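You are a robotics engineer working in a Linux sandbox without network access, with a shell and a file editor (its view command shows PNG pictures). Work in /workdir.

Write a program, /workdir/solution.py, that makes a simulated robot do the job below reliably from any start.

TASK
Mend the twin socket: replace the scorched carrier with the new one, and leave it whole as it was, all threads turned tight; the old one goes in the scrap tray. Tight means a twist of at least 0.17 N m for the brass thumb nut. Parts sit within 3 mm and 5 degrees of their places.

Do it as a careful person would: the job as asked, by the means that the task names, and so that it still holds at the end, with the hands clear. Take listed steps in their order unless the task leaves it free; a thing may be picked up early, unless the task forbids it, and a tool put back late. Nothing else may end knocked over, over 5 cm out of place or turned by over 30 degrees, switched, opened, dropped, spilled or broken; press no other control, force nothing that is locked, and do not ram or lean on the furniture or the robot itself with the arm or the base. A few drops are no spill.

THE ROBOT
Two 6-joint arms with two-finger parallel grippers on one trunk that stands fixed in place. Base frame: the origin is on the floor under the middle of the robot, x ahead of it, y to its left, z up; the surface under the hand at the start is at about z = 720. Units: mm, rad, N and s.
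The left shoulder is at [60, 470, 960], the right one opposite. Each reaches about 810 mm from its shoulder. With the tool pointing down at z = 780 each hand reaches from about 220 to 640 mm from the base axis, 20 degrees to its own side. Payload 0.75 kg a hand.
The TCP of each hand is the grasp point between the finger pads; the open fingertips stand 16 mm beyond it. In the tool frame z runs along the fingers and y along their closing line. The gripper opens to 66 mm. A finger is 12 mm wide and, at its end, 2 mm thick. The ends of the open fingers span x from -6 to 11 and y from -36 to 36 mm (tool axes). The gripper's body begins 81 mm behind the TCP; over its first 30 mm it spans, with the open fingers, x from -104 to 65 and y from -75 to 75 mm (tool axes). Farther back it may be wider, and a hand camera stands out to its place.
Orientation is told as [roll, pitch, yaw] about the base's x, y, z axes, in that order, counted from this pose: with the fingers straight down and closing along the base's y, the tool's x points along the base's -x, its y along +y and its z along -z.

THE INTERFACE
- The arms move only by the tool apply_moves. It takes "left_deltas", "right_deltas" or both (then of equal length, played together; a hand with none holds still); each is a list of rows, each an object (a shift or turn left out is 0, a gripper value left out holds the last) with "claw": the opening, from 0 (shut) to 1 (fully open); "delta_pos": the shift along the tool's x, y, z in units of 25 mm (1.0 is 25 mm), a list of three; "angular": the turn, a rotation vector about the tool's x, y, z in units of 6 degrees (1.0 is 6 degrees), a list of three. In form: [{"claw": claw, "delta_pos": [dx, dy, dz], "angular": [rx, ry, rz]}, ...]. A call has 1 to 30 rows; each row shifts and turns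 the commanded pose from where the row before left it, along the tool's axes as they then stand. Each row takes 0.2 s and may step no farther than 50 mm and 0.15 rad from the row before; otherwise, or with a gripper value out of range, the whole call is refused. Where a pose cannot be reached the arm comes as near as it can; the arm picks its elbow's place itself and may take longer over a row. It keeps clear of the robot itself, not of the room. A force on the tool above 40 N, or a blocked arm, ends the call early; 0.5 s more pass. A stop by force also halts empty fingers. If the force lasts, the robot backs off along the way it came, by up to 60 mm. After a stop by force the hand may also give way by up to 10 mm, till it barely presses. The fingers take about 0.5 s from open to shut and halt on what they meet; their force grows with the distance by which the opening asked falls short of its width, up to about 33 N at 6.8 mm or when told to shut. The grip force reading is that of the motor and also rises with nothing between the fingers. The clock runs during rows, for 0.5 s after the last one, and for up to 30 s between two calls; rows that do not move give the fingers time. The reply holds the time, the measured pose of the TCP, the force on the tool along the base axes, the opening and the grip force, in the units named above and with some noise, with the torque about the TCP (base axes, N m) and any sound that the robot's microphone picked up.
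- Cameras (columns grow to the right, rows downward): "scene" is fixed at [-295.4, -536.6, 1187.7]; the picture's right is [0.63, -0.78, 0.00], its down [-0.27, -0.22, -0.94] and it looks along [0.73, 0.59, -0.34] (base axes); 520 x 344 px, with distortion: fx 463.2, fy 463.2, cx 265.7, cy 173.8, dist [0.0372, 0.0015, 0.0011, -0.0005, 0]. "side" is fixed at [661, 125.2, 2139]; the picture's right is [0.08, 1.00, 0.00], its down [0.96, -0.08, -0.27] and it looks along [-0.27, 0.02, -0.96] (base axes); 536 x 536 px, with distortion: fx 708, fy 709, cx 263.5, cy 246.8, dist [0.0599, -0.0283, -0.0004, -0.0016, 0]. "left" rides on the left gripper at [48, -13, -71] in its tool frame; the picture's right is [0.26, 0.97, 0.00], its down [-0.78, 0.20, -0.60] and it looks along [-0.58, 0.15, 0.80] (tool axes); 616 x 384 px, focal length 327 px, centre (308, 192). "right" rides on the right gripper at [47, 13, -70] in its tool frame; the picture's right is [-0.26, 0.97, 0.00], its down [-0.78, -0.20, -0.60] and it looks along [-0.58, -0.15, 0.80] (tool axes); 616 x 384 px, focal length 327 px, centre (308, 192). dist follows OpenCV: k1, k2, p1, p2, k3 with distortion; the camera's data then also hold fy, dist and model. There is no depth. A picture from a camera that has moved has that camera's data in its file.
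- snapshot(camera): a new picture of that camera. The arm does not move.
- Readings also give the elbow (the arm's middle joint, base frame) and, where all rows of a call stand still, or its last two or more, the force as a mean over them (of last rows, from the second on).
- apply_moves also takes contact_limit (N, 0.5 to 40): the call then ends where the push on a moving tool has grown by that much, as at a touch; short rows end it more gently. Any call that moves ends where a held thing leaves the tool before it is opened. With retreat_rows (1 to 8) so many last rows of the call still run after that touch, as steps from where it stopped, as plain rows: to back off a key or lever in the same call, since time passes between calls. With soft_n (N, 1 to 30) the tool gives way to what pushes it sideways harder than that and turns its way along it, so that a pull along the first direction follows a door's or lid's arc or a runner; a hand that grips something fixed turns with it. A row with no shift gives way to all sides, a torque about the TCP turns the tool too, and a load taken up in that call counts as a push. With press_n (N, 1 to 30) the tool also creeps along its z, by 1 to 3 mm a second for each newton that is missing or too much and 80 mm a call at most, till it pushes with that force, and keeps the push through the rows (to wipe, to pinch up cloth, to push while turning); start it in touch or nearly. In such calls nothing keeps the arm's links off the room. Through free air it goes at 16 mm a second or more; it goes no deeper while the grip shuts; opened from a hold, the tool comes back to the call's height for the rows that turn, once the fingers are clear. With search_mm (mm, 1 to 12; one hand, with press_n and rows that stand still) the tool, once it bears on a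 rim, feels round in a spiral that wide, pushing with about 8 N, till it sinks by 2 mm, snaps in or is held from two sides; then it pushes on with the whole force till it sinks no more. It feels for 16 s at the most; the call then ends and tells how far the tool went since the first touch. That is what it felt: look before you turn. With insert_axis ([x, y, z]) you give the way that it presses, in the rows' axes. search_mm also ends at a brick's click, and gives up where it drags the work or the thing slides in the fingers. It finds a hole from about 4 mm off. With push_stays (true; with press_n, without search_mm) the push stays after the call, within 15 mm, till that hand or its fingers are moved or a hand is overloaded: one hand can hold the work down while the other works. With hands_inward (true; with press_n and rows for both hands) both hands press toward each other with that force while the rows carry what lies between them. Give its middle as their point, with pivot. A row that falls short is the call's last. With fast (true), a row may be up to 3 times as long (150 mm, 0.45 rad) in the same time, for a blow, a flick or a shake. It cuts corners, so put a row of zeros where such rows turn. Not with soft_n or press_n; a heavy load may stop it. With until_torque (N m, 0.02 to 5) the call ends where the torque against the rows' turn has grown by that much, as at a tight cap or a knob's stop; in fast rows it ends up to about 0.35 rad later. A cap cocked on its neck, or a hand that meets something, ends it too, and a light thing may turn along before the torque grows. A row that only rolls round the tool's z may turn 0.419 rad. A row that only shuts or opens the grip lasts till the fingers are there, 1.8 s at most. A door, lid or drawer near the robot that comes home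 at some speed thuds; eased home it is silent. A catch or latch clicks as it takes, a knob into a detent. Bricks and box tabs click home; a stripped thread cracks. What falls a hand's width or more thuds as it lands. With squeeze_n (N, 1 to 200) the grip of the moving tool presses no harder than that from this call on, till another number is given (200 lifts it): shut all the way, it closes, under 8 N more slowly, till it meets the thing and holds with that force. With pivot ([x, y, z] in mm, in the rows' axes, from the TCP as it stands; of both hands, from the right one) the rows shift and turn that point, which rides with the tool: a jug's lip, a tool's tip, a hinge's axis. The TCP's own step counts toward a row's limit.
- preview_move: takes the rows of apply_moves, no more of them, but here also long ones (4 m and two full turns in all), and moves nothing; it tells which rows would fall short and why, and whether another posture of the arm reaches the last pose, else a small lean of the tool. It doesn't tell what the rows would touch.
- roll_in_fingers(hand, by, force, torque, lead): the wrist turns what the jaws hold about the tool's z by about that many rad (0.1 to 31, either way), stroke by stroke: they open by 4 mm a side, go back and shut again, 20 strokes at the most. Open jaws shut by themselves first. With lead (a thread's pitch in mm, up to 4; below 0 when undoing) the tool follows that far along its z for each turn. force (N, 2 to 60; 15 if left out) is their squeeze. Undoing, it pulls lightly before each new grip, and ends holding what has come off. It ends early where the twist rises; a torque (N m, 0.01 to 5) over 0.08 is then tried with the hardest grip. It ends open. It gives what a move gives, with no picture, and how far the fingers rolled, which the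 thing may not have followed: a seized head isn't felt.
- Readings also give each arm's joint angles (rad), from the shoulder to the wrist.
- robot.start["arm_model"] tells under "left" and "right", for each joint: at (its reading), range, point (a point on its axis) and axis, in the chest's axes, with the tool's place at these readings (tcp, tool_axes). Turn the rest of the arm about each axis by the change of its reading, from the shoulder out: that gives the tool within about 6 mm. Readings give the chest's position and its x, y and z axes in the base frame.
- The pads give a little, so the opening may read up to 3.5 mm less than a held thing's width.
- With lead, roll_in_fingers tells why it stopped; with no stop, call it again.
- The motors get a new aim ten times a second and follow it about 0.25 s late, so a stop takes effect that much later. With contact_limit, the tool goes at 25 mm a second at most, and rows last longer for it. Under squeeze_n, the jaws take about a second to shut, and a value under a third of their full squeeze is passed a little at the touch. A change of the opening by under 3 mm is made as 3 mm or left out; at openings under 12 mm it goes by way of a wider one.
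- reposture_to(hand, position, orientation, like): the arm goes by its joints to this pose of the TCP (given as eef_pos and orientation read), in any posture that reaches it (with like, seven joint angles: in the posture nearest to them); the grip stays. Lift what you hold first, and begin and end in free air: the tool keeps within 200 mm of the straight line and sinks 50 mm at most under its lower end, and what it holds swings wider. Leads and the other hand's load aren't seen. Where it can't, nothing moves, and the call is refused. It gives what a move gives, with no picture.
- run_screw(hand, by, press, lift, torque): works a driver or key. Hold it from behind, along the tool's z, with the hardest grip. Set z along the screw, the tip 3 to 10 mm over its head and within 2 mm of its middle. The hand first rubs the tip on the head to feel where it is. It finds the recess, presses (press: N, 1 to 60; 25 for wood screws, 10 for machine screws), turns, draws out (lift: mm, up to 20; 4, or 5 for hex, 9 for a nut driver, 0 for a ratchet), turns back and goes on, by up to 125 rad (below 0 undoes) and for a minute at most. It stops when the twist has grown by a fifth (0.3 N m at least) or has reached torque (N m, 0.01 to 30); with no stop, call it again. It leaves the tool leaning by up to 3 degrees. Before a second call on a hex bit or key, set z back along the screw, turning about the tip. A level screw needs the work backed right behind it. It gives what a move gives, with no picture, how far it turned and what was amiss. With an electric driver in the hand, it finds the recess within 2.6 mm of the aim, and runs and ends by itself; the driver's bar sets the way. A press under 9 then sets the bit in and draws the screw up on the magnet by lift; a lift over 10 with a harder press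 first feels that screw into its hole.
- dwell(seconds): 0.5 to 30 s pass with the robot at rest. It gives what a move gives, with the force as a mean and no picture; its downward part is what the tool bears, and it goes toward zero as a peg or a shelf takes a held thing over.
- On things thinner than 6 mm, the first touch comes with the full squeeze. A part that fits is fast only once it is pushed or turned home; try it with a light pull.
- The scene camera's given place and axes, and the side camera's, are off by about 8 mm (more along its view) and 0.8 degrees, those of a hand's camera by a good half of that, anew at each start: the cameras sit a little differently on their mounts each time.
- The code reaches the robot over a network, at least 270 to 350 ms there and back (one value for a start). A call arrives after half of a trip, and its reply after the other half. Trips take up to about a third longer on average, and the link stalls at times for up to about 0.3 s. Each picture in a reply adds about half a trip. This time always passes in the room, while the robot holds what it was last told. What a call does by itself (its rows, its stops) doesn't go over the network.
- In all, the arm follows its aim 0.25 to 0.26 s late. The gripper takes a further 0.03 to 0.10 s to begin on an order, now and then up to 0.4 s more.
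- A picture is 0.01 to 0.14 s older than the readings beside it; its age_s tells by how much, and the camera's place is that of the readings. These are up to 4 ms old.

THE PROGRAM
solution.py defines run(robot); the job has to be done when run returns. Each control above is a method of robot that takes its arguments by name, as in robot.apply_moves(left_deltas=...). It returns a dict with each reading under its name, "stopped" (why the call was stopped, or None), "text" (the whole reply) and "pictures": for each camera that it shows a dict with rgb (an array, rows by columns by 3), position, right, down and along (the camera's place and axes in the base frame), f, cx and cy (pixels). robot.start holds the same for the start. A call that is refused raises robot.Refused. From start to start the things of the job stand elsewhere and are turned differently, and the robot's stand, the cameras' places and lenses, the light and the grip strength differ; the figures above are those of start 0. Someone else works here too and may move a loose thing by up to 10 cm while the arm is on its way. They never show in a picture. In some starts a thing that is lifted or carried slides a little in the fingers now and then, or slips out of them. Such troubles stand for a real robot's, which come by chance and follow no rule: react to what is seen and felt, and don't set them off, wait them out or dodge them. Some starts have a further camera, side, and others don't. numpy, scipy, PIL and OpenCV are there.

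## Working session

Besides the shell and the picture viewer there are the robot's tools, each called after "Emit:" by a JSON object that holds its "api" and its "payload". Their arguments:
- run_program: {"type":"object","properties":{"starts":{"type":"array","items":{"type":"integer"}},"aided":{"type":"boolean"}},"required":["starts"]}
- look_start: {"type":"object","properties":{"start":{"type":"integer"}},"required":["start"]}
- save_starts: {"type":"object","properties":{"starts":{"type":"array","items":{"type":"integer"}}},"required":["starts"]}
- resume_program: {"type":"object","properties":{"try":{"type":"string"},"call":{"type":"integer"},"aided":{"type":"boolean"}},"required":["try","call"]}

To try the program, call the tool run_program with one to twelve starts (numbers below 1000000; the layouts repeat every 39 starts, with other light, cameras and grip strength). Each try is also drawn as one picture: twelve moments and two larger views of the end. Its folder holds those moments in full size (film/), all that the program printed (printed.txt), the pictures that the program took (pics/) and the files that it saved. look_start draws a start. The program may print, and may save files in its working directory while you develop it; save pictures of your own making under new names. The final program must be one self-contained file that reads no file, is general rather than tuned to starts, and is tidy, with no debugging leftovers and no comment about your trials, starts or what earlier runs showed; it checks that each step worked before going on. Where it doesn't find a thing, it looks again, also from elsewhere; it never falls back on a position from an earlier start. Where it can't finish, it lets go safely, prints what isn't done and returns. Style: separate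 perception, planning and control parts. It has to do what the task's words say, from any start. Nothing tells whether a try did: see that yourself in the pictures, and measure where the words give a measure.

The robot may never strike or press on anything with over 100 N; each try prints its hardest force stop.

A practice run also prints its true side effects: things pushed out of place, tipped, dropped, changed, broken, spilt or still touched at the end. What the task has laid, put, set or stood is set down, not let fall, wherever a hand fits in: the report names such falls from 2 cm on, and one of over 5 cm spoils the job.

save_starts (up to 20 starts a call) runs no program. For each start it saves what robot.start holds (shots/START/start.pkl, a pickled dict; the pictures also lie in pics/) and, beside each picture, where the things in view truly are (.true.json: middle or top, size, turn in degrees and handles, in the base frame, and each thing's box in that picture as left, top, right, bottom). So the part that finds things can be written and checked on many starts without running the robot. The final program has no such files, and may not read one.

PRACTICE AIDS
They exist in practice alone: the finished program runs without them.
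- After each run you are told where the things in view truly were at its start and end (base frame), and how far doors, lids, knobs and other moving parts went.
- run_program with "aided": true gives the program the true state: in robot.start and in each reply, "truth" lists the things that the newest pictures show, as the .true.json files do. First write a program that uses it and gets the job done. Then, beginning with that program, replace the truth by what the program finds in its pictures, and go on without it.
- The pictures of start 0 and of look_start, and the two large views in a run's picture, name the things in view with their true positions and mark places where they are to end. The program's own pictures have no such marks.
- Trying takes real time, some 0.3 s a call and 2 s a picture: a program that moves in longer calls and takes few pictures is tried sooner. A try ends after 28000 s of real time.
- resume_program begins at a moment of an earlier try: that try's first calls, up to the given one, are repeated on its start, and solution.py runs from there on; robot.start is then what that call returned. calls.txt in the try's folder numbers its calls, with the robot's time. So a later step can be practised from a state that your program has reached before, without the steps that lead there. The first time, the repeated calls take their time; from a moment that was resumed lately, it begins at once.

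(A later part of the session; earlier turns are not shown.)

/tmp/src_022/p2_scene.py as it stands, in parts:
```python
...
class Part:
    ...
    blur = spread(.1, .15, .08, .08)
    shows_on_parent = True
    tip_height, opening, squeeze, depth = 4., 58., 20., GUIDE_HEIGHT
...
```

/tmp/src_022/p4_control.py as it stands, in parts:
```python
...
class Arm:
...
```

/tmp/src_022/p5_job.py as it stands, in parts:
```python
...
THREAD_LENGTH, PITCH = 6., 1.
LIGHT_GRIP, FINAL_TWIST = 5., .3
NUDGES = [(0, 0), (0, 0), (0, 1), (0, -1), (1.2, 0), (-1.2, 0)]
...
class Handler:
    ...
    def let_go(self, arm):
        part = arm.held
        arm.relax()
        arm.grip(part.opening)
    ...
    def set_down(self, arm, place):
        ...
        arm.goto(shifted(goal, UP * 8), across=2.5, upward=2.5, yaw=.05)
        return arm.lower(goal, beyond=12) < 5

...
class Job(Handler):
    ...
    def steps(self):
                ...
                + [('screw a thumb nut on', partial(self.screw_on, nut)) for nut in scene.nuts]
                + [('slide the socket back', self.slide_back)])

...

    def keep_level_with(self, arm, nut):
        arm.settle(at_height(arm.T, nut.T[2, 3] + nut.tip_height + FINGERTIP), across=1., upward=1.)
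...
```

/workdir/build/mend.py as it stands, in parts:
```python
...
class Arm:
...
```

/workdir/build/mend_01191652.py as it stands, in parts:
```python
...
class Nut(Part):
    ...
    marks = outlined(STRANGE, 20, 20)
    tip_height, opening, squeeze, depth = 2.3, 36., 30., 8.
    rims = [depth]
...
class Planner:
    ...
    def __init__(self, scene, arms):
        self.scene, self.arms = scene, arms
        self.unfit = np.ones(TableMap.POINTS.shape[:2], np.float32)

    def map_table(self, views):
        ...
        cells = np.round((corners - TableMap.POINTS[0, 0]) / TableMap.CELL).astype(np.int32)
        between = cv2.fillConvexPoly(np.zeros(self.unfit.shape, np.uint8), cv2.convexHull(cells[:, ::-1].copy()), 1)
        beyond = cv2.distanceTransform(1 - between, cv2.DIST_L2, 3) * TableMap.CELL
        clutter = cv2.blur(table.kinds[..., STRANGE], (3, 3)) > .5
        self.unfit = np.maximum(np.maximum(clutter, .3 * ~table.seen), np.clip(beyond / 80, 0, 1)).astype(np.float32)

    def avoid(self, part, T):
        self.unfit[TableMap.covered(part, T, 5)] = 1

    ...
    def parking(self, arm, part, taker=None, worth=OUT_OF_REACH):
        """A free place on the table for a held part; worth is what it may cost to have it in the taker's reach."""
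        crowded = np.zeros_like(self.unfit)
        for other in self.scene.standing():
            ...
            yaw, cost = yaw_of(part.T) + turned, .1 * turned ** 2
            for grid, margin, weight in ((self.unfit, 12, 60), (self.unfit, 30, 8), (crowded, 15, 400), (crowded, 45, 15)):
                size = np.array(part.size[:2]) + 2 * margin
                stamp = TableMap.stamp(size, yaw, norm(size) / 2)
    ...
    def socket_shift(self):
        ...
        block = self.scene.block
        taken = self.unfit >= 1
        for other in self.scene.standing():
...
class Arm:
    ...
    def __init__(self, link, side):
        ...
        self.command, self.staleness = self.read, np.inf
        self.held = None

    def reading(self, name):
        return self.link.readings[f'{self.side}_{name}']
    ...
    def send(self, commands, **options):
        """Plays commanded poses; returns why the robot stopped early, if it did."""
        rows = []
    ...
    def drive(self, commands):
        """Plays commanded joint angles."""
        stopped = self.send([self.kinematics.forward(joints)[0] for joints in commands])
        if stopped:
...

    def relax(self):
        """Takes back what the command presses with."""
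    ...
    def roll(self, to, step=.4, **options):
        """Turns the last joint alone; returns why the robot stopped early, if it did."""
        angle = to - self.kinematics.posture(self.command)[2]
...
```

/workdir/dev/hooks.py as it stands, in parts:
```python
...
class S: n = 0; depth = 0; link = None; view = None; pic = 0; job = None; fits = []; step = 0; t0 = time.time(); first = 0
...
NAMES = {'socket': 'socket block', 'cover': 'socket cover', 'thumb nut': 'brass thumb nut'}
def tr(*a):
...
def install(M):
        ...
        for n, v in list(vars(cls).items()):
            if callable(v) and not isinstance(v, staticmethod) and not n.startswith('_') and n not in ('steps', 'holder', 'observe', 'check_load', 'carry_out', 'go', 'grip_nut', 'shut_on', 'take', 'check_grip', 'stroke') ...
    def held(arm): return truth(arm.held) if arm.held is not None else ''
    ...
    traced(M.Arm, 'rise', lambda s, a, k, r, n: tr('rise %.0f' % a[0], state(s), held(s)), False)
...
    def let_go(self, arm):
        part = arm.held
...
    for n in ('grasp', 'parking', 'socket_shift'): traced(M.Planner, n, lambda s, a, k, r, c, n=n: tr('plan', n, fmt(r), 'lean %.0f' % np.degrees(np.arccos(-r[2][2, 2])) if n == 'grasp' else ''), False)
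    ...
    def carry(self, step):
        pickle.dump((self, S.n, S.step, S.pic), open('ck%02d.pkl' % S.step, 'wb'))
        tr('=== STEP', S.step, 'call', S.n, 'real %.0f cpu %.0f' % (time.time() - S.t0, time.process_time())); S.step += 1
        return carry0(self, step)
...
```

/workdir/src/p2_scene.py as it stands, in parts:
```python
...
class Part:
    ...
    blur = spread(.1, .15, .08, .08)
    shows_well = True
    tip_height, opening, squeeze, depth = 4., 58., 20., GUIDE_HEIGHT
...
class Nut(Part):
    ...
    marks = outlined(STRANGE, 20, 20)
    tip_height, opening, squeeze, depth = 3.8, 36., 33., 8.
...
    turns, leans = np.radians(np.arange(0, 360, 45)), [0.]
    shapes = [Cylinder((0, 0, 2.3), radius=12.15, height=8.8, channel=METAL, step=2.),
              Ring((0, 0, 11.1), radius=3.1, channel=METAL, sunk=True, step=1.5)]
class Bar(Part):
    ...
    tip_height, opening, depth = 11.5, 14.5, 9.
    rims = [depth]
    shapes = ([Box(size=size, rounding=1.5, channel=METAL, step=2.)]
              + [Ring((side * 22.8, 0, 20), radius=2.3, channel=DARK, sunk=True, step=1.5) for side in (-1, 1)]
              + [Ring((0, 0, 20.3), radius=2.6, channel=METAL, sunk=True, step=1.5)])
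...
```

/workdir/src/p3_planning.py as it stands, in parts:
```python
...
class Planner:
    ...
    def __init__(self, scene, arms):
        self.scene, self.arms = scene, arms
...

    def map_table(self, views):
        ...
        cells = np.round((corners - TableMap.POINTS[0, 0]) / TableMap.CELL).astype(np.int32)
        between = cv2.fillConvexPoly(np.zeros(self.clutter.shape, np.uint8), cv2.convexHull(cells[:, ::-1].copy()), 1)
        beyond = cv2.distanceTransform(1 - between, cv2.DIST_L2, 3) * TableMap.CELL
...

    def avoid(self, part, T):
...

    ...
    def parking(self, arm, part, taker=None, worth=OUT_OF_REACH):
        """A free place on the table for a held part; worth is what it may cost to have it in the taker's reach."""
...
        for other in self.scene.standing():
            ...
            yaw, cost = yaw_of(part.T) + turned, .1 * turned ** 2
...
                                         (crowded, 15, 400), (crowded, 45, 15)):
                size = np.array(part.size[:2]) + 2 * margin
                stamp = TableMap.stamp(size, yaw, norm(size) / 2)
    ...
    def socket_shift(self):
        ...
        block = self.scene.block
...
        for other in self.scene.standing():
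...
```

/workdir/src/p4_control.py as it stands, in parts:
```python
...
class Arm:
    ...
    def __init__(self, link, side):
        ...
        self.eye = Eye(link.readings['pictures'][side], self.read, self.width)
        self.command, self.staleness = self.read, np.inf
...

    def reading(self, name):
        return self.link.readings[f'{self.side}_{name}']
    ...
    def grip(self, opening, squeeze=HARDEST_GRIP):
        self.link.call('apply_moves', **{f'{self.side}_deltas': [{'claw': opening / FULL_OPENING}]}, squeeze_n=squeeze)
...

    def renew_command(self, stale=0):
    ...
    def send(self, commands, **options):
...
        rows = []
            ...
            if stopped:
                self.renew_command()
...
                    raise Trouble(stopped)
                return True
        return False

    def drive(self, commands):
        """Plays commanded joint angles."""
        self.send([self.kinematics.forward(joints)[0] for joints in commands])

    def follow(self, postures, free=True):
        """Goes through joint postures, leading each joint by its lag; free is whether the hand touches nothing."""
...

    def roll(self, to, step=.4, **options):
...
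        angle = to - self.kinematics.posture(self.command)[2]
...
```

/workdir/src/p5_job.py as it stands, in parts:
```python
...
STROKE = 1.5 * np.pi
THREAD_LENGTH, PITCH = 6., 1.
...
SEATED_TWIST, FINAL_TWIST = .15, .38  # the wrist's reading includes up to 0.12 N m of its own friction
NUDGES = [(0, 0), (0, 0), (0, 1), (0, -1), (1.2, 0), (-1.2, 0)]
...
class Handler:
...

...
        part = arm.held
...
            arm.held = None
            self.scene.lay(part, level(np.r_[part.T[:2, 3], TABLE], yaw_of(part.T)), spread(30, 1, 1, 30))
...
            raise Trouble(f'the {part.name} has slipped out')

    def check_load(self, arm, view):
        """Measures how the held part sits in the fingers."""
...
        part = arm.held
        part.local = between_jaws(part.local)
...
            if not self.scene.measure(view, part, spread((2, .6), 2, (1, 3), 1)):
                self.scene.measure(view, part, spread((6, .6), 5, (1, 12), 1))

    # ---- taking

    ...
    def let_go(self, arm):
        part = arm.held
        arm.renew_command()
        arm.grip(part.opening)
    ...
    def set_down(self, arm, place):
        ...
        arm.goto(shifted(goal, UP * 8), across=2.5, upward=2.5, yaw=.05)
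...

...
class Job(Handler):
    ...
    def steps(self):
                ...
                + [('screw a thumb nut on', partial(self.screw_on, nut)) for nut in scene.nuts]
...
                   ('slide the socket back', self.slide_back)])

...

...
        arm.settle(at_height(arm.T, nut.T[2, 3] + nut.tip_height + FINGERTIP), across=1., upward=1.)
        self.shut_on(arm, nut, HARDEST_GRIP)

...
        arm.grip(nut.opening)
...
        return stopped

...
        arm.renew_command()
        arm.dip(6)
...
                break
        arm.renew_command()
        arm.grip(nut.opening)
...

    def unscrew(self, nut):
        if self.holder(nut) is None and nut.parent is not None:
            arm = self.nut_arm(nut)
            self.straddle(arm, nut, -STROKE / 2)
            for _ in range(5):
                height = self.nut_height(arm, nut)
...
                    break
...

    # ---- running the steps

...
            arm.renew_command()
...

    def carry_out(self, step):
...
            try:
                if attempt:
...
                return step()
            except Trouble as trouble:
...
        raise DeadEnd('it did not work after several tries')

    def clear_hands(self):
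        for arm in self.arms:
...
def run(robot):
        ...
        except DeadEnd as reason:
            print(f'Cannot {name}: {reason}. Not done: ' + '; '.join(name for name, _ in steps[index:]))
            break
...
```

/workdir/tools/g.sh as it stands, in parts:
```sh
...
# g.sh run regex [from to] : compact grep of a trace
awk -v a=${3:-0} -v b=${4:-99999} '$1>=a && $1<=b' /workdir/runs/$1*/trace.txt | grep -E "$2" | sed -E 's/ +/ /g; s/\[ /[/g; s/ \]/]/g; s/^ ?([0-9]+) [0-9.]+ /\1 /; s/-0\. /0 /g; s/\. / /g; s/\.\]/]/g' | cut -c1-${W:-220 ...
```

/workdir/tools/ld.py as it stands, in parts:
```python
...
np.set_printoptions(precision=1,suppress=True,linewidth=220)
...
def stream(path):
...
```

```bash
cd /workdir; for s in 7 12 17; do echo == $s; W=520 tools/g.sh 024_start$s 'EXP|SOUND|STOP|TROUB' | sed 's/TRUE//g'; done
```

```text
== 7
71 EXP loosen press 0 0:-25,-24 3:-27,-23 6:-27,-24 9:-20,-17 12:-17,-15 15:-7,-6 18:-9,-13 21:-12,-11 24:-4,-4 26:-12,-13 29:-11,-13 32:-10,-13 Fz 0 w 22.0 z 4.0>4.3 block +1
97 EXP loosen press 6 35:-3,-7 38:-10,-8 41:-8,-9 44:-4,-7 47:-5,-7 50:-3,-9 52:-5,-7 56:-1,-4 Fz 11 w 22.3 z 3.5>3.4 block +0
134 EXP tighten press 0 54:5,13 51:0,9 48:-4,7 45:5,4 42:3,5 39:8,12 36:-1,4 33:-1,5 30:1,-1 28:14,16 25:4,8 22:0,3 19:2,11 16:5,6 14:15,10 11:6,11 9:19,23 6:28,25 4:28,26 2:32,28 0:39,34 -1:29,26 -4:43,29 -4:32,29 Fz -1 w 22.3 z 4.1>4.2 block -3
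154 EXP loosen press 0 -4:-11,-13 -4:-22,-23 -4:-25,-25 -3:-36,-28 Fz -0 w 22.0 z 3.4>3.3 block +3
176 EXP tighten press 6 -2:18,16 -2:39,33 -5:40,30 -7:46,41 Fz 12 w 22.3 z 4.3>4.0 block +0
193 EXP loosen press 0 -8:-25,-13 -7:-25,-18 Fz 0 w 22.0 z 3.8>3.8 block +3
219 EXP loosen press 6 -6:-35,-28 -3:-28,-27 0:-26,-24 3:-21,-17 7:-21,-16 10:-12,-11 13:-10,-12 16:-5,-8 18:-6,-10 21:-4,-7 24:-8,-7 27:-6,-9 Fz 11 w 22.3 z 4.2>4.1 block +0
275 EXP tighten press 6 25:5,6 23:10,8 20:8,9 17:8,9 15:14,10 12:12,12 10:14,13 8:14,15 5:21,18 3:26,24 1:32,23 -1:35,25 -4:38,26 -6:49,34 -8:49,33 -10:62,35 -12:67,48 -14:61,45 -14:54,37 -15:51,38 -16:53,36 -16:52,33 -17:52,33 -17:48,32 -18:39,27 -18:14,10 -18:9,17 -18:9,9 -18:11,13 -18:13,16 -18:19,20 -18:23,23 -18:33,27 -18:-15,14 -18:-13,-5 -18:-9,7 -18:2,8 -18:-7,4 -18:6,9 -18:7,13 Fz 6 w 16.5 z 4.6>3.8 block -2
301 EXP tighten press 0 -17:35,21 -17:37,28 -18:43,27 -18:40,30 Fz -0 w 22.3 z 5.0>5.1 block -4
333 EXP loosen press 6 -18:-2,-6 -18:-20,-14 -18:-37,-25 -18:-41,-37 -17:-55,-39 -14:-50,-42 -11:-49,-36 -8:-33,-32 -5:-34,-29 -2:-30,-25 1:-25,-23 4:-21,-18 7:-18,-18 10:-8,-8 13:-10,-9 16:-8,-7 Fz 8 w 22.3 z 4.8>4.1 block +0
== 12
81 EXP loosen press 0 -1:-5,-11 0:-22,-14 2:-24,-17 5:-25,-14 8:-22,-17 11:-16,-10 14:-7,-12 17:-14,-8 20:-12,-6 23:0,-2 26:-10,-10 29:-7,-11 Fz -1 w 22.1 z 5.2>5.5 block +1
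104 EXP loosen press 6 31:-5,-5 34:-5,-8 37:-10,-8 40:-9,-6 43:-11,-12 45:-6,-9 48:-4,-9 51:-6,-8 Fz 12 w 22.1 z 3.7>3.5 block +0
144 EXP tighten press 0 49:3,4 46:2,7 43:2,2 40:5,4 37:3,0 35:9,11 32:1,5 29:-2,6 26:1,1 23:1,5 20:2,2 18:3,5 15:17,9 12:9,6 9:13,9 7:23,19 4:30,21 2:27,26 0:35,28 -1:35,30 -3:36,30 -5:43,35 -5:43,34 Fz -1 w 22.2 z 4.5>4.5 block -4
173 EXP loosen press 0 -5:-35,-26 -2:-36,-21 0:-29,-19 3:-22,-20 6:-18,-19 10:-10,-12 13:-7,-7 17:-4,-10 20:-5,-6 23:-4,-5 25:-10,-15 29:1,-5 Fz -3 w 22.3 z 3.0>3.0 block +2
207 EXP tighten press 6 28:8,10 25:7,8 22:7,12 20:11,11 17:8,16 14:10,14 12:14,11 10:11,18 7:14,19 5:18,19 3:21,22 1:28,30 -2:30,27 -4:33,31 -6:42,34 Fz 9 w 22.2 z 4.3>3.6 block +0
240 EXP loosen press 0 -6:-16,-19 -5:-32,-23 -3:-37,-30 1:-22,-18 4:-25,-16 7:-11,-12 9:-21,-16 13:-12,-9 15:-13,-13 18:-13,-12 21:3,-4 25:0,-0 Fz -1 w 22.2 z 3.9>4.1 block +0
271 EXP loosen press 6 27:-8,-8 30:-2,1 33:-13,-11 36:-2,-1 39:-5,-8 42:-10,-10 44:-12,-13 48:-1,-4 50:-4,-3 53:-12,-6 56:-9,-6 59:-8,-5 Fz 13 w 22.1 z 4.3>4.2 block +0
329 EXP tighten press 6 57:8,6 54:9,10 51:9,10 48:5,8 45:13,9 43:9,10 40:10,11 37:10,14 34:9,10 31:10,15 28:10,11 25:6,14 22:4,7 19:4,9 17:6,10 14:10,13 11:11,16 8:16,16 6:17,26 4:20,19 2:27,23 -1:31,22 -2:34,31 -5:40,35 -7:43,30 -8:55,41 -11:51,45 -13:63,49 -14:50,42 -15:57,48 -15:58,42 -16:42,34 -16:36,31 -16:35,22 -16:39,35 -17:15,11 -17:-1,9 -17:12,17 -17:16,18 -17:10,13 Fz 10 w 22.1 z 4.5>3.1 block -1
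361 EXP tighten press 0 -18:32,26 -18:34,25 Fz 1 w 22.3 z 4.8>4.9 block -3
398 EXP loosen press 6 -17:-52,-41 -14:-49,-33 -12:-53,-36 -9:-50,-36 -6:-48,-35 -2:-33,-23 1:-26,-18 4:-24,-20 7:-14,-15 10:-19,-15 14:-12,-11 17:-3,-7 20:-6,-5 23:-4,-9 26:-1,-4 29:-2,-4 Fz 12 w 22.3 z 4.4>4.0 block +0
== 17
72 EXP loosen press 0 0:-30,-22 2:-30,-19 5:-18,-15 8:-14,-15 11:-9,-10 14:-10,-10 17:-4,-2 19:-18,-13 23:-1,-3 26:-3,-1 28:0,-4 31:-1,-1 Fz 0 w 22.0 z 4.5>4.7 block +1
96 EXP loosen press 6 34:-4,-10 37:-10,-11 39:-9,-10 42:-8,-12 45:-3,-9 48:-9,-11 51:-6,-11 54:-6,-7 Fz 16 w 22.0 z 4.4>4.5 block +0
135 EXP tighten press 0 52:14,8 49:11,11 46:12,14 43:0,-1 41:9,12 38:14,16 35:3,2 32:13,15 29:11,13 27:13,15 24:9,17 21:7,3 18:9,10 15:13,15 12:14,13 10:19,22 7:25,23 5:22,24 3:23,34 1:30,31 -2:36,33 -4:43,37 -5:44,35 -7:43,39 -7:41,34 Fz -2 w 22.3 z 4.3>4.1 block -4
156 EXP loosen press 0 -7:-25,-22 -6:-41,-33 Fz -1 w 22.3 z 4.8>4.8 block +3
183 EXP tighten press 6 -7:50,40 Fz 12 w 22.3 z 3.8>3.8 block +0
209 EXP loosen press 0 -7:-17,-19 -7:-31,-24 -4:-45,-29 -1:-37,-27 1:-29,-29 5:-20,-16 8:-10,-12 11:-21,-13 14:0,-10 17:2,-6 20:-3,-3 22:-14,-14 Fz -2 w 22.0 z 4.3>4.4 block +0
236 EXP loosen press 6 25:-5,-6 28:-4,-10 31:-5,-9 34:-6,-10 37:-6,-7 39:-7,-13 42:-5,-12 45:-7,-11 48:-3,-11 51:-3,-11 54:-3,-10 56:-4,-14 Fz 16 w 22.0 z 4.0>4.0 block +0
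293 EXP tighten press 6 54:11,15 52:11,17 49:9,13 46:11,12 43:12,12 40:15,19 37:12,13 34:10,6 32:12,14 29:13,13 26:14,14 23:11,11 20:13,17 17:16,11 15:19,21 12:17,21 9:24,22 7:28,29 4:28,26 2:32,30 0:38,34 -2:36,43 -5:42,43 -7:42,45 -10:50,44 -12:60,48 -14:56,47 -15:61,50 -16:57,45 -17:52,39 -16:48,41 -17:49,35 -17:49,38 -18:46,34 -18:42,28 -19:21,13 -19:14,11 -19:23,18 -19:30,21 -19:20,18 Fz 15 w 22.0 z 4.2>2.7 block -1
320 EXP tighten press 0 -19:30,25 -19:37,29 Fz 1 w 22.3 z 4.4>4.3 block -4
356 EXP loosen press 6 -18:-51,-40 -16:-49,-44 -13:-47,-35 -10:-43,-32 -7:-34,-32 -4:-30,-25 -1:-27,-24 2:-22,-20 6:-14,-11 9:-13,-12 12:-6,-5 15:-3,-10 18:-4,-8 22:1,-7 24:3,-4 27:-2,-7 Fz 14 w 22.3 z 3.2>3.0 block +1
```

```bash
cd /workdir; python3 - <<'P'
exec(open('tools/ed.py').read())
sub('p2','2.3, 36., 30., 8.','3.8, 36., 33., 8.')
# control
sub('p4','''"""Plays commanded poses; returns why the robot stopped early, if it did."""''','''"""Plays commanded poses; tells whether they were ended by a stop that the options ask for."""''')
sub('p4','''                self.command, self.staleness = self.read, np.inf
                return stopped
        return None
''','''                self.renew_command()
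                if not options:
                    raise Trouble(stopped)
                return True
        return False
''')
put('p4','''        stopped = self.send([self.kin''','    def follow(','''        self.send([self.kinematics.forward(joints)[0] for joints in commands])

''')
put('p4','    def relax(self):','    def roll(','')
sub('p4','''"""Turns the last joint alone; returns why the robot stopped early, if it did."""''','''"""Turns the last joint alone."""''')
s=open('src/p5_job.py').read().replace('arm.relax()','arm.renew_command()');open('src/p5_job.py','w').write(s)
sub('p5','LIGHT_GRIP, FINAL_TWIST = 5., .3','SEATED_TWIST, FINAL_TWIST = .15, .38  # the wrist\'s reading includes up to 0.12 N m of its own friction')
put('p5','    def unscrew(self','    # ---- running the steps','''    def grip_nut(self, arm, nut, roll):
        """Takes a fresh grip on the nut that the fingers are round."""
        arm.roll(roll)
        arm.settle(at_height(arm.T, nut.T[2, 3] + nut.tip_height + FINGERTIP), across=1., upward=1.)
        self.shut_on(arm, nut, HARDEST_GRIP)

    def stroke(self, arm, nut, way, **options):
        """Turns a nut up (way 1) or down (way -1) by one stroke; tells whether it came to a stop."""
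        self.grip_nut(arm, nut, -way * STROKE / 2)
        stopped = arm.roll(way * STROKE / 2, **options)
        arm.grip(nut.opening)
        height = nut.local[2, 3] - nut.seat[2, 3] + way * RISE
        nut.local = shifted(nut.seat, UP * np.clip(height, 0, THREAD_LENGTH))
        return stopped

    def wrench(self, arm, nut, roll, steps):
        """Turns a nut in small steps up to the final twist, pressing down so that the socket does not turn along."""
        self.grip_nut(arm, nut, roll)
        arm.renew_command()
        arm.dip(6)
        twists = [0.]
        for step in steps:
            arm.roll(roll + step, step=.08)
            twists.append(arm.twist)
            if np.mean(twists[-2:]) > FINAL_TWIST:
                break
        arm.renew_command()
        arm.grip(nut.opening)
        self.scene.loosen(self.scene.block, spread(2, 0, 0, 3))
        return np.mean(twists[-2:])

    def unscrew(self, nut):
        if self.holder(nut) is None and nut.parent is not None:
            arm = self.nut_arm(nut)
            self.straddle(arm, nut, -STROKE / 2)
            for _ in range(5):
                height = self.nut_height(arm, nut)
                if height > THREAD_LENGTH - .6:
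                    break
                if height < 1:
                    self.wrench(arm, nut, -STROKE / 2, [1.2])
                for _ in range(int(np.ceil((THREAD_LENGTH - height) / RISE))):
                    self.stroke(arm, nut, 1)
            else:
                raise Trouble('a thumb nut does not come up')
            self.stroke(arm, nut, 1)
            self.grip_nut(arm, nut, 0)
            self.lift(arm, nut)
        self.park(nut)

    def screw_on(self, nut):
        self.nut_arm(nut)
        if nut.parent is not self.scene.block:
            self.fit(nut, self.scene.block, [nut.seat @ level(UP * THREAD_LENGTH, yaw) for yaw in nut.turns])
        self.tighten(nut)

    def tighten(self, nut):
        """Runs a nut down its thread, if it is not down yet, and turns it tight."""
        arm = self.nut_arm(nut)
        self.straddle(arm, nut, STROKE / 2)
        for _ in range(6):
            height = self.nut_height(arm, nut)
            strokes = (self.stroke(arm, nut, -1, step=.4 if height - index * RISE > 2.5 else .15, until_torque=SEATED_TWIST)
                       for index in range(4))
            if (nut.tight or any(strokes)) and self.wrench(arm, nut, STROKE / 2, -.045 * np.arange(1, 30)) > FINAL_TWIST:
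                nut.tight = self.nut_height(arm, nut) < 1.8
                if not nut.tight:
                    raise DeadEnd('a thumb nut has jammed above its seat')
                arm.rise(25)
                return
            nut.tight = False
        raise Trouble('a thumb nut does not come tight')

''')
put('p5','    def keep_level_with(','    def grip_nut(','')
sub('p5','THREAD_LENGTH, PITCH = 6., 1.','THREAD_LENGTH, PITCH = 6., 1.\nRISE = PITCH * STROKE / (2 * np.pi)')
sub('p2','''    rims = [depth]
    turns, leans = np.radians(np.arange(0, 360, 45)), [0.]
''','''    rims, tight = [depth], False
    turns, leans = np.radians(np.arange(0, 360, 45)), [0.]
''')
sub('p5','''                + [('slide the socket back', self.slide_back)])''','''                + [('check that the first nut is still tight', partial(self.tighten, scene.nuts[0])),
                   ('slide the socket back', self.slide_back)])''')
put('p5','    def check_load(','    # ---- taking','''    def check_grip(self, arm):
        """Notices an empty hand, and finds what it has lost."""
        part = arm.held
        if part is not None and arm.width < part.size[1] - 4:
            arm.held = None
            self.scene.lay(part, level(np.r_[part.T[:2, 3], TABLE], yaw_of(part.T)), spread(30, 1, 1, 30))
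            arm.grip(FULL_OPENING)
            self.find(arm, part)
            raise Trouble(f'the {part.name} has slipped out')

    def check_load(self, arm, view):
        """Measures how the held part sits in the fingers."""
        self.check_grip(arm)
        part = arm.held
        part.local = between_jaws(part.local)
        if len(self.scene.family(part)) > 1 or part.shows_well:
            if not self.scene.measure(view, part, spread((2, .6), 2, (1, 3), 1)):
                self.scene.measure(view, part, spread((6, .6), 5, (1, 12), 1))

''')
s=open('src/p2_scene.py').read().replace('shows_on_parent','shows_well');open('src/p2_scene.py','w').write(s)
put('p5','    def carry_out(','    def clear_hands(','''    def recover(self):
        """After a mishap, frees a hand that grips something fixed, and looks for what it may have lost."""
        arm = self.working
        if arm is not None and arm.held is None and arm.gripping:
            arm.renew_command()
            arm.grip(min(arm.width + 12, FULL_OPENING))
        elif arm is not None:
            self.check_grip(arm)

    def carry_out(self, step):
        for attempt in range(8):
            try:
                if attempt:
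                    self.recover()
                return step()
            except Trouble as trouble:
                print(f'Trying again: {trouble}.')
        raise DeadEnd('it did not work after several tries')

''')
sub('p4','''        self.held = None

    def reading''','''        self.held, self.gripping = None, False

    def reading''')
sub('p4','''squeeze_n=squeeze)
''','''squeeze_n=squeeze)
        self.gripping = opening == 0
''')
sub('p5','return arm.lower(goal, beyond=12) < 5','return arm.lower(goal, beyond=12) < 6')
# parking
sub('p3','''        self.unfit = np.ones(TableMap.POINTS.shape[:2], np.float32)
''','''        self.clutter = self.unsure = np.ones(TableMap.POINTS.shape[:2], np.float32)
''')
sub('p3','''        clutter = cv2.blur(table.kinds[..., STRANGE], (3, 3)) > .5
        self.unfit = np.maximum(np.maximum(clutter, .3 * ~table.seen), np.clip(beyond / 80, 0, 1)).astype(np.float32)
''','''        self.clutter = np.float32(cv2.blur(table.kinds[..., STRANGE], (3, 3)) > .5)
        self.unsure = np.float32(np.maximum(.3 * ~table.seen, np.clip(beyond / 80, 0, 1)))
''')
sub('p3','np.zeros(self.unfit.shape, np.uint8)','np.zeros(self.clutter.shape, np.uint8)')
sub('p3','self.unfit[TableMap.covered(part, T, 5)] = 1','self.clutter[TableMap.covered(part, T, 5)] = 1')
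sub('p3','crowded = np.zeros_like(self.unfit)','crowded = np.zeros_like(self.clutter)')
sub('p3','''            for grid, margin, weight in ((self.unfit, 12, 60), (self.unfit, 30, 8), (crowded, 15, 400), (crowded, 45, 15)):
''','''            for grid, margin, weight in ((self.clutter, 10, part.size[0] * 4), (self.clutter, 30, 12), (self.unsure, 12, 50),
                                         (crowded, 15, 400), (crowded, 45, 15)):
''')
sub('p3','taken = self.unfit >= 1','taken = self.clutter + self.unsure >= 1')
# hooks
sub('/workdir/dev/hooks.py',"'keep_level_with', 'shut_on', 'take')","'grip_nut', 'shut_on', 'take', 'check_grip', 'stroke')")
sub('/workdir/dev/hooks.py','''    traced(M.Arm, 'roll', lambda s, a, k, r, n: tr('roll', state(s), *[truth(x)[:28] for x in S.job.scene.nuts + [S.job.scene.block]]), False)''','''    traced(M.Job, 'stroke', lambda s, a, k, r, n: tr('stroke', n, r, state(a[0]), truth(a[1])[:28], truth(S.job.scene.block)[:28]), False)
    traced(M.Job, 'wrench', lambda s, a, k, r, n: tr('wrenched', n, '%.2f' % r, truth(a[1])[:28], truth(S.job.scene.block)[:28]), False)
    def rel(arm):
        if arm.held is None or not hasattr(S, 'seat'): return ''
        return M.offset(S.onto.T @ S.seat, arm.held.T) * [1, 1, 1, 57, 57, 57]
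    aim0 = M.Handler.aim
    def aim(self, arm, onto, seat): S.onto, S.seat = onto, seat; return aim0(self, arm, onto, seat)
    M.Handler.aim = aim
    traced(M.Arm, 'dip', lambda s, a, k, r, n: s.held and tr('dip', rel(s), 'Fz %.0f' % s.reading('ft_force')[2], held(s)[:30]), False)
    traced(M.Arm, 'stir', lambda s, a, k, r, n: tr('stir', rel(s), 'Fz %.0f' % s.reading('ft_force')[2], held(s)[:30], truth(S.job.scene.block)[:24]), False)
    letgo0 = M.Handler.let_go
    def let_go(self, arm):
        part = arm.held
        if part.parent is not None and part.parent is not self.scene.tray and CALIBRATE:
            saved = pickle.dumps((self.scene.doubt, [b.local for b in self.scene.bodies], arm.eye.last_read)); parent, seat = part.parent, part.local
            part.parent, part.local = arm, S.local; tr('seated by aim', part.name, rel(arm), held(arm)[:30])
            view = arm.look(); self.check_load(arm, view); self.scene.track(view, parent.root); tr('seated by look', part.name, rel(arm))
            self.scene.doubt, locs, arm.eye.last_read = pickle.loads(saved); part.parent = parent
            for b, l in zip(self.scene.bodies, locs): b.local = l
        return letgo0(self, arm)
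    M.Handler.let_go = let_go
    rim0 = M.Handler.pass_rim
    def pass_rim(self, arm, rim): S.local = arm.held.local; return rim0(self, arm, rim)
    M.Handler.pass_rim = pass_rim''')
sub('/workdir/dev/hooks.py',"NAMES = {","CALIBRATE = True\nNAMES = {")
P
cat > tools/sum.py <<'P'
"""sum.py RUN : one line per start with the calls per step, and the troubles"""
import sys,glob,re
for d in sorted(glob.glob('/workdir/runs/%s*'%sys.argv[1]),key=lambda d:int(d.split('start')[-1])):
    try: L=open(d+'/trace.txt').read().split('\n')
    except: continue
    steps=[(int(l.split()[0]),l.split()[4]) for l in L if '=== STEP' in l]; last=[l for l in L if l.strip()][-1].split()
    ends=[s[0] for s in steps[1:]]+[int(last[0])]
    print(d.split('_')[-1],' '.join('%s:%d'%(s[1],e-s[0]) for s,e in zip(steps,ends)),'| calls',last[0],'t',last[1])
    st=None;out=[]
    for l in L:
        if '=== STEP' in l: st=l.split()[4]
        if 'TROUBLE' in l: out.append('[%s c%s] %s'%(st,l.split()[0],re.sub(r'stopped in row \d+ \(\w+ hand\): |the |; the commanded.*','',l.split('TROUBLE')[1].strip())[:48]))
    if out: print('   ','; '.join(out[:int(sys.argv[2]) if len(sys.argv)>2 else 8]))
    for l in open(d+'/printed.txt').read().split('\n'):
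        if l.startswith('Cannot') or 'Error' in l: print('    ',l.split('Not done')[0][:150])
P
tools/mk.sh; grep -n "relax\|unfit\|LIGHT_GRIP\|command_known" src/*
```

```text
(no output)
```

Emit:
{"api": "run_program", "payload": {"starts": [7,12,17,28,38,29], "aided": true}}

```text
start 7: the program ran to its end; ended at 587 s after 319 calls; force stops 0; side effects: none; picture: runs/025_start7/film.png
truly, at the start (base frame, mm): socket block middle [381.0, 194.0, 757.0], turned -73.0 degrees; new carrier middle [344.0, 386.0, 734.0], turned -21.0 degrees; socket cover middle [381.0, 194.0, 760.0], turned -73.0 degrees; contact bar middle [390.0, 197.0, 758.0], turned -73.0 degrees; brass thumb nut middle [364.0, 252.0, 786.0], turned -73.0 degrees; brass thumb nut middle [398.0, 137.0, 786.0], turned -73.0 degrees; scrap tray top [413.0, -138.0, 724.0], turned -72.0 degrees; spares board middle [392.0, 383.0, 723.0], turned -92.0 degrees; clothes peg middle [410.0, 30.0, 725.0], turned -85.0 degrees; scrap tray middle [413.0, -138.0, 734.0], turned -72.0 degrees; leaflet middle [626.0, 345.0, 853.0], turned -93.0 degrees; tape drawer middle [403.0, 331.0, 606.0], slid to 0.0 (shut 0.0, open 260.0); cream plug of the power strip middle [685.0, -35.0, 743.0], turned -139.0 degrees; tool drawer middle [403.0, -206.0, 606.0], slid to 0.0 (shut 0.0, open 260.0)
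truly, at the end (base frame, mm): socket block middle [390.0, 187.0, 757.0], turned -73.0 degrees; new carrier middle [386.0, 181.0, 754.0], turned -71.0 degrees; socket cover middle [281.0, -31.0, 740.0], turned -73.0 degrees; contact bar middle [286.0, 324.0, 738.0], turned -42.0 degrees; contact bar middle [298.0, 338.0, 738.0], turned -42.0 degrees; brass thumb nut middle [328.0, 78.0, 726.0], turned -140.0 degrees; brass thumb nut middle [337.0, 19.0, 726.0], turned -179.0 degrees; scorched carrier middle [293.0, 331.0, 728.0], turned -42.0 degrees; scrap tray top [413.0, -138.0, 724.0], turned -72.0 degrees; spares board middle [392.0, 383.0, 723.0], turned -92.0 degrees; leaflet middle [626.0, 345.0, 853.0], turned -93.0 degrees; tape drawer middle [403.0, 331.0, 606.0], slid to 0.0 (shut 0.0, open 260.0); scrap tray middle [413.0, -138.0, 734.0], turned -72.0 degrees
truly, parts that move: tape drawer slides from 0 (shut) to 260 (open) mm: 0 at the start, 0 to 0 on the way, 0 at the end; tool drawer slides from 0 (shut) to 260 (open) mm: 0 at the start, 0 to 0 on the way, 0 at the end
Trying again: stopped in row 6 (left hand): the held thing left the tool; the commanded pose is now the measured one.
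Trying again: the new carrier has slipped out.
Cannot seat the new carrier: the new carrier is out of reach. Not done: seat the new carrier; move a contact bar; move a contact bar; put the scorched carrier in the tray; put the cover on; screw a thumb nut on; screw a thumb nut on; check that the first nut is still tight; slide the socket back
calls 319 pics 41 real 633 cpu 25

start 12: the program ran to its end; ended at 1580 s after 880 calls; force stops 0; side effects: none; picture: runs/025_start12/film.png
truly, at the start (base frame, mm): socket block middle [404.0, 238.0, 757.0], turned -93.0 degrees; new carrier middle [379.0, 404.0, 732.0], turned -67.0 degrees; socket cover middle [404.0, 238.0, 760.0], turned -93.0 degrees; contact bar middle [394.0, 239.0, 758.0], turned -93.0 degrees; contact bar middle [413.0, 238.0, 758.0], turned -93.0 degrees; brass thumb nut middle [407.0, 298.0, 786.0], turned -93.0 degrees; brass thumb nut middle [400.0, 178.0, 786.0], turned -93.0 degrees; scrap tray top [416.0, -98.0, 724.0], turned -65.0 degrees; clothes peg middle [410.0, 80.0, 725.0], turned -85.0 degrees; scrap tray middle [416.0, -98.0, 734.0], turned -65.0 degrees; spares board middle [440.0, 433.0, 723.0], turned -76.0 degrees; tape drawer middle [403.0, 381.0, 606.0], slid to 0.0 (shut 0.0, open 260.0); leaflet middle [694.0, 455.0, 853.0], turned -106.0 degrees; tool drawer middle [403.0, -156.0, 606.0], slid to 0.0 (shut 0.0, open 260.0)
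truly, at the end (base frame, mm): socket block middle [362.0, 301.0, 757.0], turned 165.0 degrees; new carrier middle [362.0, 301.0, 748.0], turned 166.0 degrees; socket cover middle [363.0, 301.0, 760.0], turned 166.0 degrees; contact bar middle [360.0, 293.0, 758.0], turned 166.0 degrees; brass thumb nut middle [420.0, 286.0, 786.0], turned 69.0 degrees; brass thumb nut middle [304.0, 316.0, 786.0], turned -11.0 degrees; scorched carrier middle [422.0, -93.0, 732.0], turned 145.0 degrees; scrap tray top [416.0, -98.0, 724.0], turned -65.0 degrees; spares board middle [440.0, 433.0, 723.0], turned -76.0 degrees; tape drawer middle [403.0, 381.0, 606.0], slid to 0.0 (shut 0.0, open 260.0); scrap tray middle [416.0, -98.0, 734.0], turned -65.0 degrees
truly, parts that move: tape drawer slides from 0 (shut) to 260 (open) mm: 0 at the start, 0 to 0 on the way, 0 at the end; tool drawer slides from 0 (shut) to 260 (open) mm: 0 at the start, 0 to 0 on the way, 0 at the end
Trying again: stopped in row 1 (left hand): the held thing left the tool; the commanded pose is now the measured one.
Trying again: the socket was not where it had been.
calls 880 pics 110 real 1794 cpu 57

start 17: the program ran to its end; ended at 1609 s after 918 calls; force stops 0; side effects: spare mat was pushed out of place; picture: runs/025_start17/film.png
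truly, at the start (base frame, mm): socket block middle [354.0, 243.0, 757.0], turned -106.0 degrees; new carrier middle [402.0, 458.0, 732.0], turned 38.0 degrees; socket cover middle [354.0, 243.0, 760.0], turned -106.0 degrees; contact bar middle [363.0, 241.0, 758.0], turned -106.0 degrees; brass thumb nut middle [371.0, 301.0, 786.0], turned -106.0 degrees; brass thumb nut middle [338.0, 186.0, 786.0], turned -106.0 degrees; scrap tray top [432.0, -79.0, 724.0], turned -98.0 degrees; clothes peg middle [410.0, 80.0, 725.0], turned -85.0 degrees; scrap tray middle [432.0, -79.0, 734.0], turned -98.0 degrees; spares board middle [332.0, 451.0, 723.0], turned -80.0 degrees; tool drawer middle [403.0, -156.0, 606.0], slid to 0.0 (shut 0.0, open 260.0); leaflet middle [654.0, 413.0, 853.0], turned -101.0 degrees; cream plug of the power strip middle [685.0, 15.0, 743.0], turned -139.0 degrees; tape drawer middle [403.0, 381.0, 606.0], slid to 0.0 (shut 0.0, open 260.0)
truly, at the end (base frame, mm): socket block middle [370.0, 347.0, 757.0], turned 117.0 degrees; new carrier middle [369.0, 347.0, 748.0], turned 117.0 degrees; socket cover middle [370.0, 346.0, 760.0], turned 117.0 degrees; contact bar middle [378.0, 353.0, 758.0], turned 116.0 degrees; contact bar middle [361.0, 343.0, 758.0], turned 116.0 degrees; brass thumb nut middle [397.0, 294.0, 786.0], turned -30.0 degrees; brass thumb nut middle [343.0, 401.0, 786.0], turned -56.0 degrees; scorched carrier middle [436.0, -78.0, 732.0], turned 172.0 degrees; scrap tray top [432.0, -79.0, 724.0], turned -98.0 degrees; spares board middle [408.0, 530.0, 723.0], turned -33.0 degrees; tape drawer middle [403.0, 381.0, 606.0], slid to 0.0 (shut 0.0, open 260.0); leaflet middle [676.0, 411.0, 853.0], turned -97.0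 degrees
truly, parts that move: tool drawer slides from 0 (shut) to 260 (open) mm: 0 at the start, 0 to 0 on the way, 0 at the end; tape drawer slides from 0 (shut) to 260 (open) mm: 0 at the start, 0 to 0 on the way, 0 at the end
Trying again: the socket has moved.
Trying again: the socket was not where it had been.
Trying again: the socket has moved.
calls 918 pics 114 real 1846 cpu 59

start 28: the program ran to its end; ended at 988 s after 618 calls; force stops 0; side effects: none; picture: runs/025_start28/film.png
truly, at the start (base frame, mm): socket block middle [382.0, 238.0, 757.0], turned -94.0 degrees; new carrier middle [342.0, 425.0, 732.0], turned 37.0 degrees; socket cover middle [382.0, 238.0, 760.0], turned -94.0 degrees; contact bar middle [372.0, 239.0, 758.0], turned -94.0 degrees; contact bar middle [391.0, 237.0, 758.0], turned -94.0 degrees; brass thumb nut middle [386.0, 298.0, 786.0], turned -94.0 degrees; brass thumb nut middle [378.0, 178.0, 786.0], turned -94.0 degrees; scrap tray top [390.0, -70.0, 724.0], turned -100.0 degrees; clothes peg middle [360.0, 80.0, 725.0], turned -85.0 degrees; scrap tray middle [390.0, -70.0, 734.0], turned -100.0 degrees; spares board middle [296.0, 481.0, 723.0], turned -116.0 degrees; leaflet middle [609.0, 408.0, 853.0], turned -101.0 degrees; tool drawer middle [353.0, -156.0, 606.0], slid to 0.0 (shut 0.0, open 260.0); tape drawer middle [353.0, 381.0, 606.0], slid to 0.0 (shut 0.0, open 260.0); cream plug of the power strip middle [635.0, 15.0, 743.0], turned -139.0 degrees
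truly, at the end (base frame, mm): socket block middle [384.0, 233.0, 757.0], turned -92.0 degrees; new carrier middle [384.0, 233.0, 748.0], turned -92.0 degrees; socket cover middle [283.0, -65.0, 740.0], turned -91.0 degrees; contact bar middle [375.0, 233.0, 758.0], turned -92.0 degrees; contact bar middle [394.0, 232.0, 758.0], turned -92.0 degrees; brass thumb nut middle [418.0, 65.0, 726.0], turned -111.0 degrees; brass thumb nut middle [305.0, 55.0, 726.0], turned 113.0 degrees; scorched carrier middle [270.0, 99.0, 728.0], turned 27.0 degrees; scrap tray top [390.0, -70.0, 724.0], turned -100.0 degrees; spares board middle [296.0, 481.0, 723.0], turned -116.0 degrees; leaflet middle [609.0, 408.0, 853.0], turned -101.0 degrees; tape drawer middle [353.0, 381.0, 606.0], slid to 0.0 (shut 0.0, open 260.0)
truly, parts that move: tool drawer slides from 0 (shut) to 260 (open) mm: 0 at the start, 0 to 0 on the way, 0 at the end; tape drawer slides from 0 (shut) to 260 (open) mm: 0 at the start, 0 to 0 on the way, 0 at the end
Trying again: the fingers did not get round the scorched carrier.
Trying again: the fingers did not get round the scorched carrier.
Trying again: the fingers did not get round the scorched carrier.
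Trying again: the fingers did not get round the scorched carrier.
Trying again: the fingers did not get round the scorched carrier.
Trying again: a call was refused: it found no way there; nothing moved.
Trying again: the fingers did not get round the scorched carrier.
Trying again: the fingers did not get round the scorched carrier.
Cannot put the scorched carrier in the tray: it did not work after several tries. Not done: put the scorched carrier in the tray; put the cover on; screw a thumb nut on; screw a thumb nut on; check that the first nut is still tight; slide the socket back
calls 617 pics 77 real 1004 cpu 38

start 38: the program ran to its end; ended at 1511 s after 802 calls; force stops 0; side effects: none; picture: runs/025_start38/film.png
truly, at the start (base frame, mm): socket block middle [387.0, 240.0, 757.0], turned -96.0 degrees; new carrier middle [285.0, 412.0, 734.0], turned -1.0 degrees; socket cover middle [387.0, 240.0, 760.0], turned -96.0 degrees; contact bar middle [397.0, 239.0, 758.0], turned -96.0 degrees; brass thumb nut middle [393.0, 299.0, 786.0], turned -96.0 degrees; brass thumb nut middle [381.0, 180.0, 786.0], turned -96.0 degrees; scrap tray top [333.0, -144.0, 724.0], turned -123.0 degrees; spares board middle [251.0, 454.0, 723.0], turned -97.0 degrees; leaflet middle [641.0, 472.0, 853.0], turned -97.0 degrees; clothes peg middle [310.0, 80.0, 725.0], turned -85.0 degrees; scrap tray middle [333.0, -144.0, 734.0], turned -123.0 degrees; cream plug of the power strip middle [585.0, 15.0, 743.0], turned -139.0 degrees
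truly, at the end (base frame, mm): socket block middle [344.0, 276.0, 757.0], turned -165.0 degrees; new carrier middle [344.0, 276.0, 748.0], turned -165.0 degrees; socket cover middle [345.0, 276.0, 760.0], turned -165.0 degrees; contact bar middle [347.0, 267.0, 758.0], turned -165.0 degrees; brass thumb nut middle [402.0, 292.0, 786.0], turned -155.0 degrees; brass thumb nut middle [286.0, 260.0, 786.0], turned 22.0 degrees; scorched carrier middle [332.0, -145.0, 732.0], turned 57.0 degrees; scrap tray top [333.0, -144.0, 724.0], turned -123.0 degrees; spares board middle [251.0, 454.0, 723.0], turned -97.0 degrees; scrap tray middle [333.0, -144.0, 734.0], turned -123.0 degrees; leaflet middle [641.0, 472.0, 853.0], turned -97.0 degrees
truly, parts that move: tool drawer slides from 0 (shut) to 260 (open) mm: 0 at the start, 0 to 0 on the way, 0 at the end; tape drawer slides from 0 (shut) to 260 (open) mm: 0 at the start, 0 to 0 on the way, 0 at the end
Trying again: the socket was not where it had been.
calls 802 pics 101 real 1763 cpu 51

start 29: the program ran to its end; ended at 565 s after 372 calls; force stops 0; side effects: none; picture: runs/025_start29/film.png
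truly, at the start (base frame, mm): socket block middle [223.0, 104.0, 757.0], turned -91.0 degrees; new carrier middle [317.0, 350.0, 734.0], turned -142.0 degrees; socket cover middle [223.0, 104.0, 760.0], turned -91.0 degrees; brass thumb nut middle [223.0, 164.0, 786.0], turned -91.0 degrees; brass thumb nut middle [222.0, 44.0, 786.0], turned -91.0 degrees; scrap tray top [336.0, -207.0, 724.0], turned -97.0 degrees; spares board middle [347.0, 311.0, 723.0], turned -85.0 degrees; leaflet middle [611.0, 319.0, 853.0], turned -99.0 degrees; clothes peg middle [310.0, -20.0, 725.0], turned -85.0 degrees; scrap tray middle [336.0, -207.0, 734.0], turned -97.0 degrees; cream plug of the power strip middle [585.0, -85.0, 743.0], turned -139.0 degrees
truly, at the end (base frame, mm): socket block middle [229.0, 100.0, 757.0], turned -88.0 degrees; new carrier middle [317.0, 350.0, 734.0], turned -142.0 degrees; socket cover middle [229.0, 100.0, 760.0], turned -88.0 degrees; contact bar middle [220.0, 100.0, 758.0], turned -87.0 degrees; contact bar middle [239.0, 101.0, 758.0], turned -88.0 degrees; brass thumb nut middle [353.0, 138.0, 726.0], turned 108.0 degrees; brass thumb nut middle [352.0, 55.0, 726.0], turned -167.0 degrees; scrap tray top [336.0, -207.0, 724.0], turned -97.0 degrees; spares board middle [347.0, 311.0, 723.0], turned -85.0 degrees; scrap tray middle [336.0, -207.0, 734.0], turned -97.0 degrees; leaflet middle [611.0, 319.0, 853.0], turned -99.0 degrees
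truly, parts that move: tool drawer slides from 0 (shut) to 260 (open) mm: 0 at the start, 0 to 0 on the way, 0 at the end; tape drawer slides from 0 (shut) to 260 (open) mm: 0 at the start, 0 to 0 on the way, 0 at the end
Trying again: the fingers did not get round the cover.
Trying again: the fingers did not get round the cover.
Trying again: the fingers did not get round the cover.
Trying again: a call was refused: it found no way there; nothing moved.
Trying again: a call was refused: it found no way there; nothing moved.
Trying again: the fingers did not get round the cover.
Trying again: a call was refused: it found no way there; nothing moved.
Trying again: the fingers did not get round the cover.
Cannot take off the cover: it did not work after several tries. Not done: take off the cover; take out the scorched carrier; seat the new carrier; move a contact bar; move a contact bar; put the scorched carrier in the tray; put the cover on; screw a thumb nut on; screw a thumb nut on; check that the first nut is still tight; slide the socket back
calls 369 pics 40 real 584 cpu 23
```

```bash
cd /workdir; python3 tools/sum.py 025
```

```text
start7 0:30 1:91 2:95 3:36 4:31 5:36 | calls 319 t 587.2
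    [5 c305] held thing left tool; [5 c316] new carrier has slipped out
     Cannot seat the new carrier: the new carrier is out of reach. 
start12 0:31 1:90 2:77 3:29 4:29 5:43 6:56 7:33 8:39 9:56 10:189 11:165 12:39 13:4 | calls 880 t 1580.0
    [10 c629] held thing left tool; [11 c812] socket was not where it had been
start17 0:31 1:84 2:86 3:32 4:32 5:41 6:40 7:41 8:67 9:57 10:133 11:239 12:31 13:4 | calls 918 t 1608.7
    [11 c778] socket has moved; [11 c812] socket was not where it had been; [11 c846] socket has moved
start28 0:31 1:86 2:83 3:34 4:38 5:45 6:48 7:38 8:214 | calls 617 t 987.4
    [8 c466] fingers did not get round scorched carrier; [8 c488] fingers did not get round scorched carrier; [8 c510] fingers did not get round scorched carrier; [8 c533] fingers did not get round scorched carrier; [8 c556] fingers did not get round scorched carrier; [8 c569] a call was refused: it found no way there; nothi; [8 c591] fingers did not get round scorched carrier; [8 c613] fingers did not get round scorched carrier
     Cannot put the scorched carrier in the tray: it did not work after several tries. 
start29 0:30 1:81 2:85 3:173 | calls 369 t 564.8
    [3 c220] fingers did not get round cover; [3 c243] fingers did not get round cover; [3 c268] fingers did not get round cover; [3 c282] a call was refused: it found no way there; nothi; [3 c302] a call was refused: it found no way there; nothi; [3 c327] fingers did not get round cover; [3 c341] a call was refused: it found no way there; nothi; [3 c366] fingers did not get round cover
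     Cannot take off the cover: it did not work after several tries. 
start38 0:31 1:86 2:86 3:32 4:35 5:60 6:39 7:39 8:37 9:49 10:131 11:150 12:23 13:4 | calls 802 t 1510.6
    [11 c743] socket was not where it had been
```

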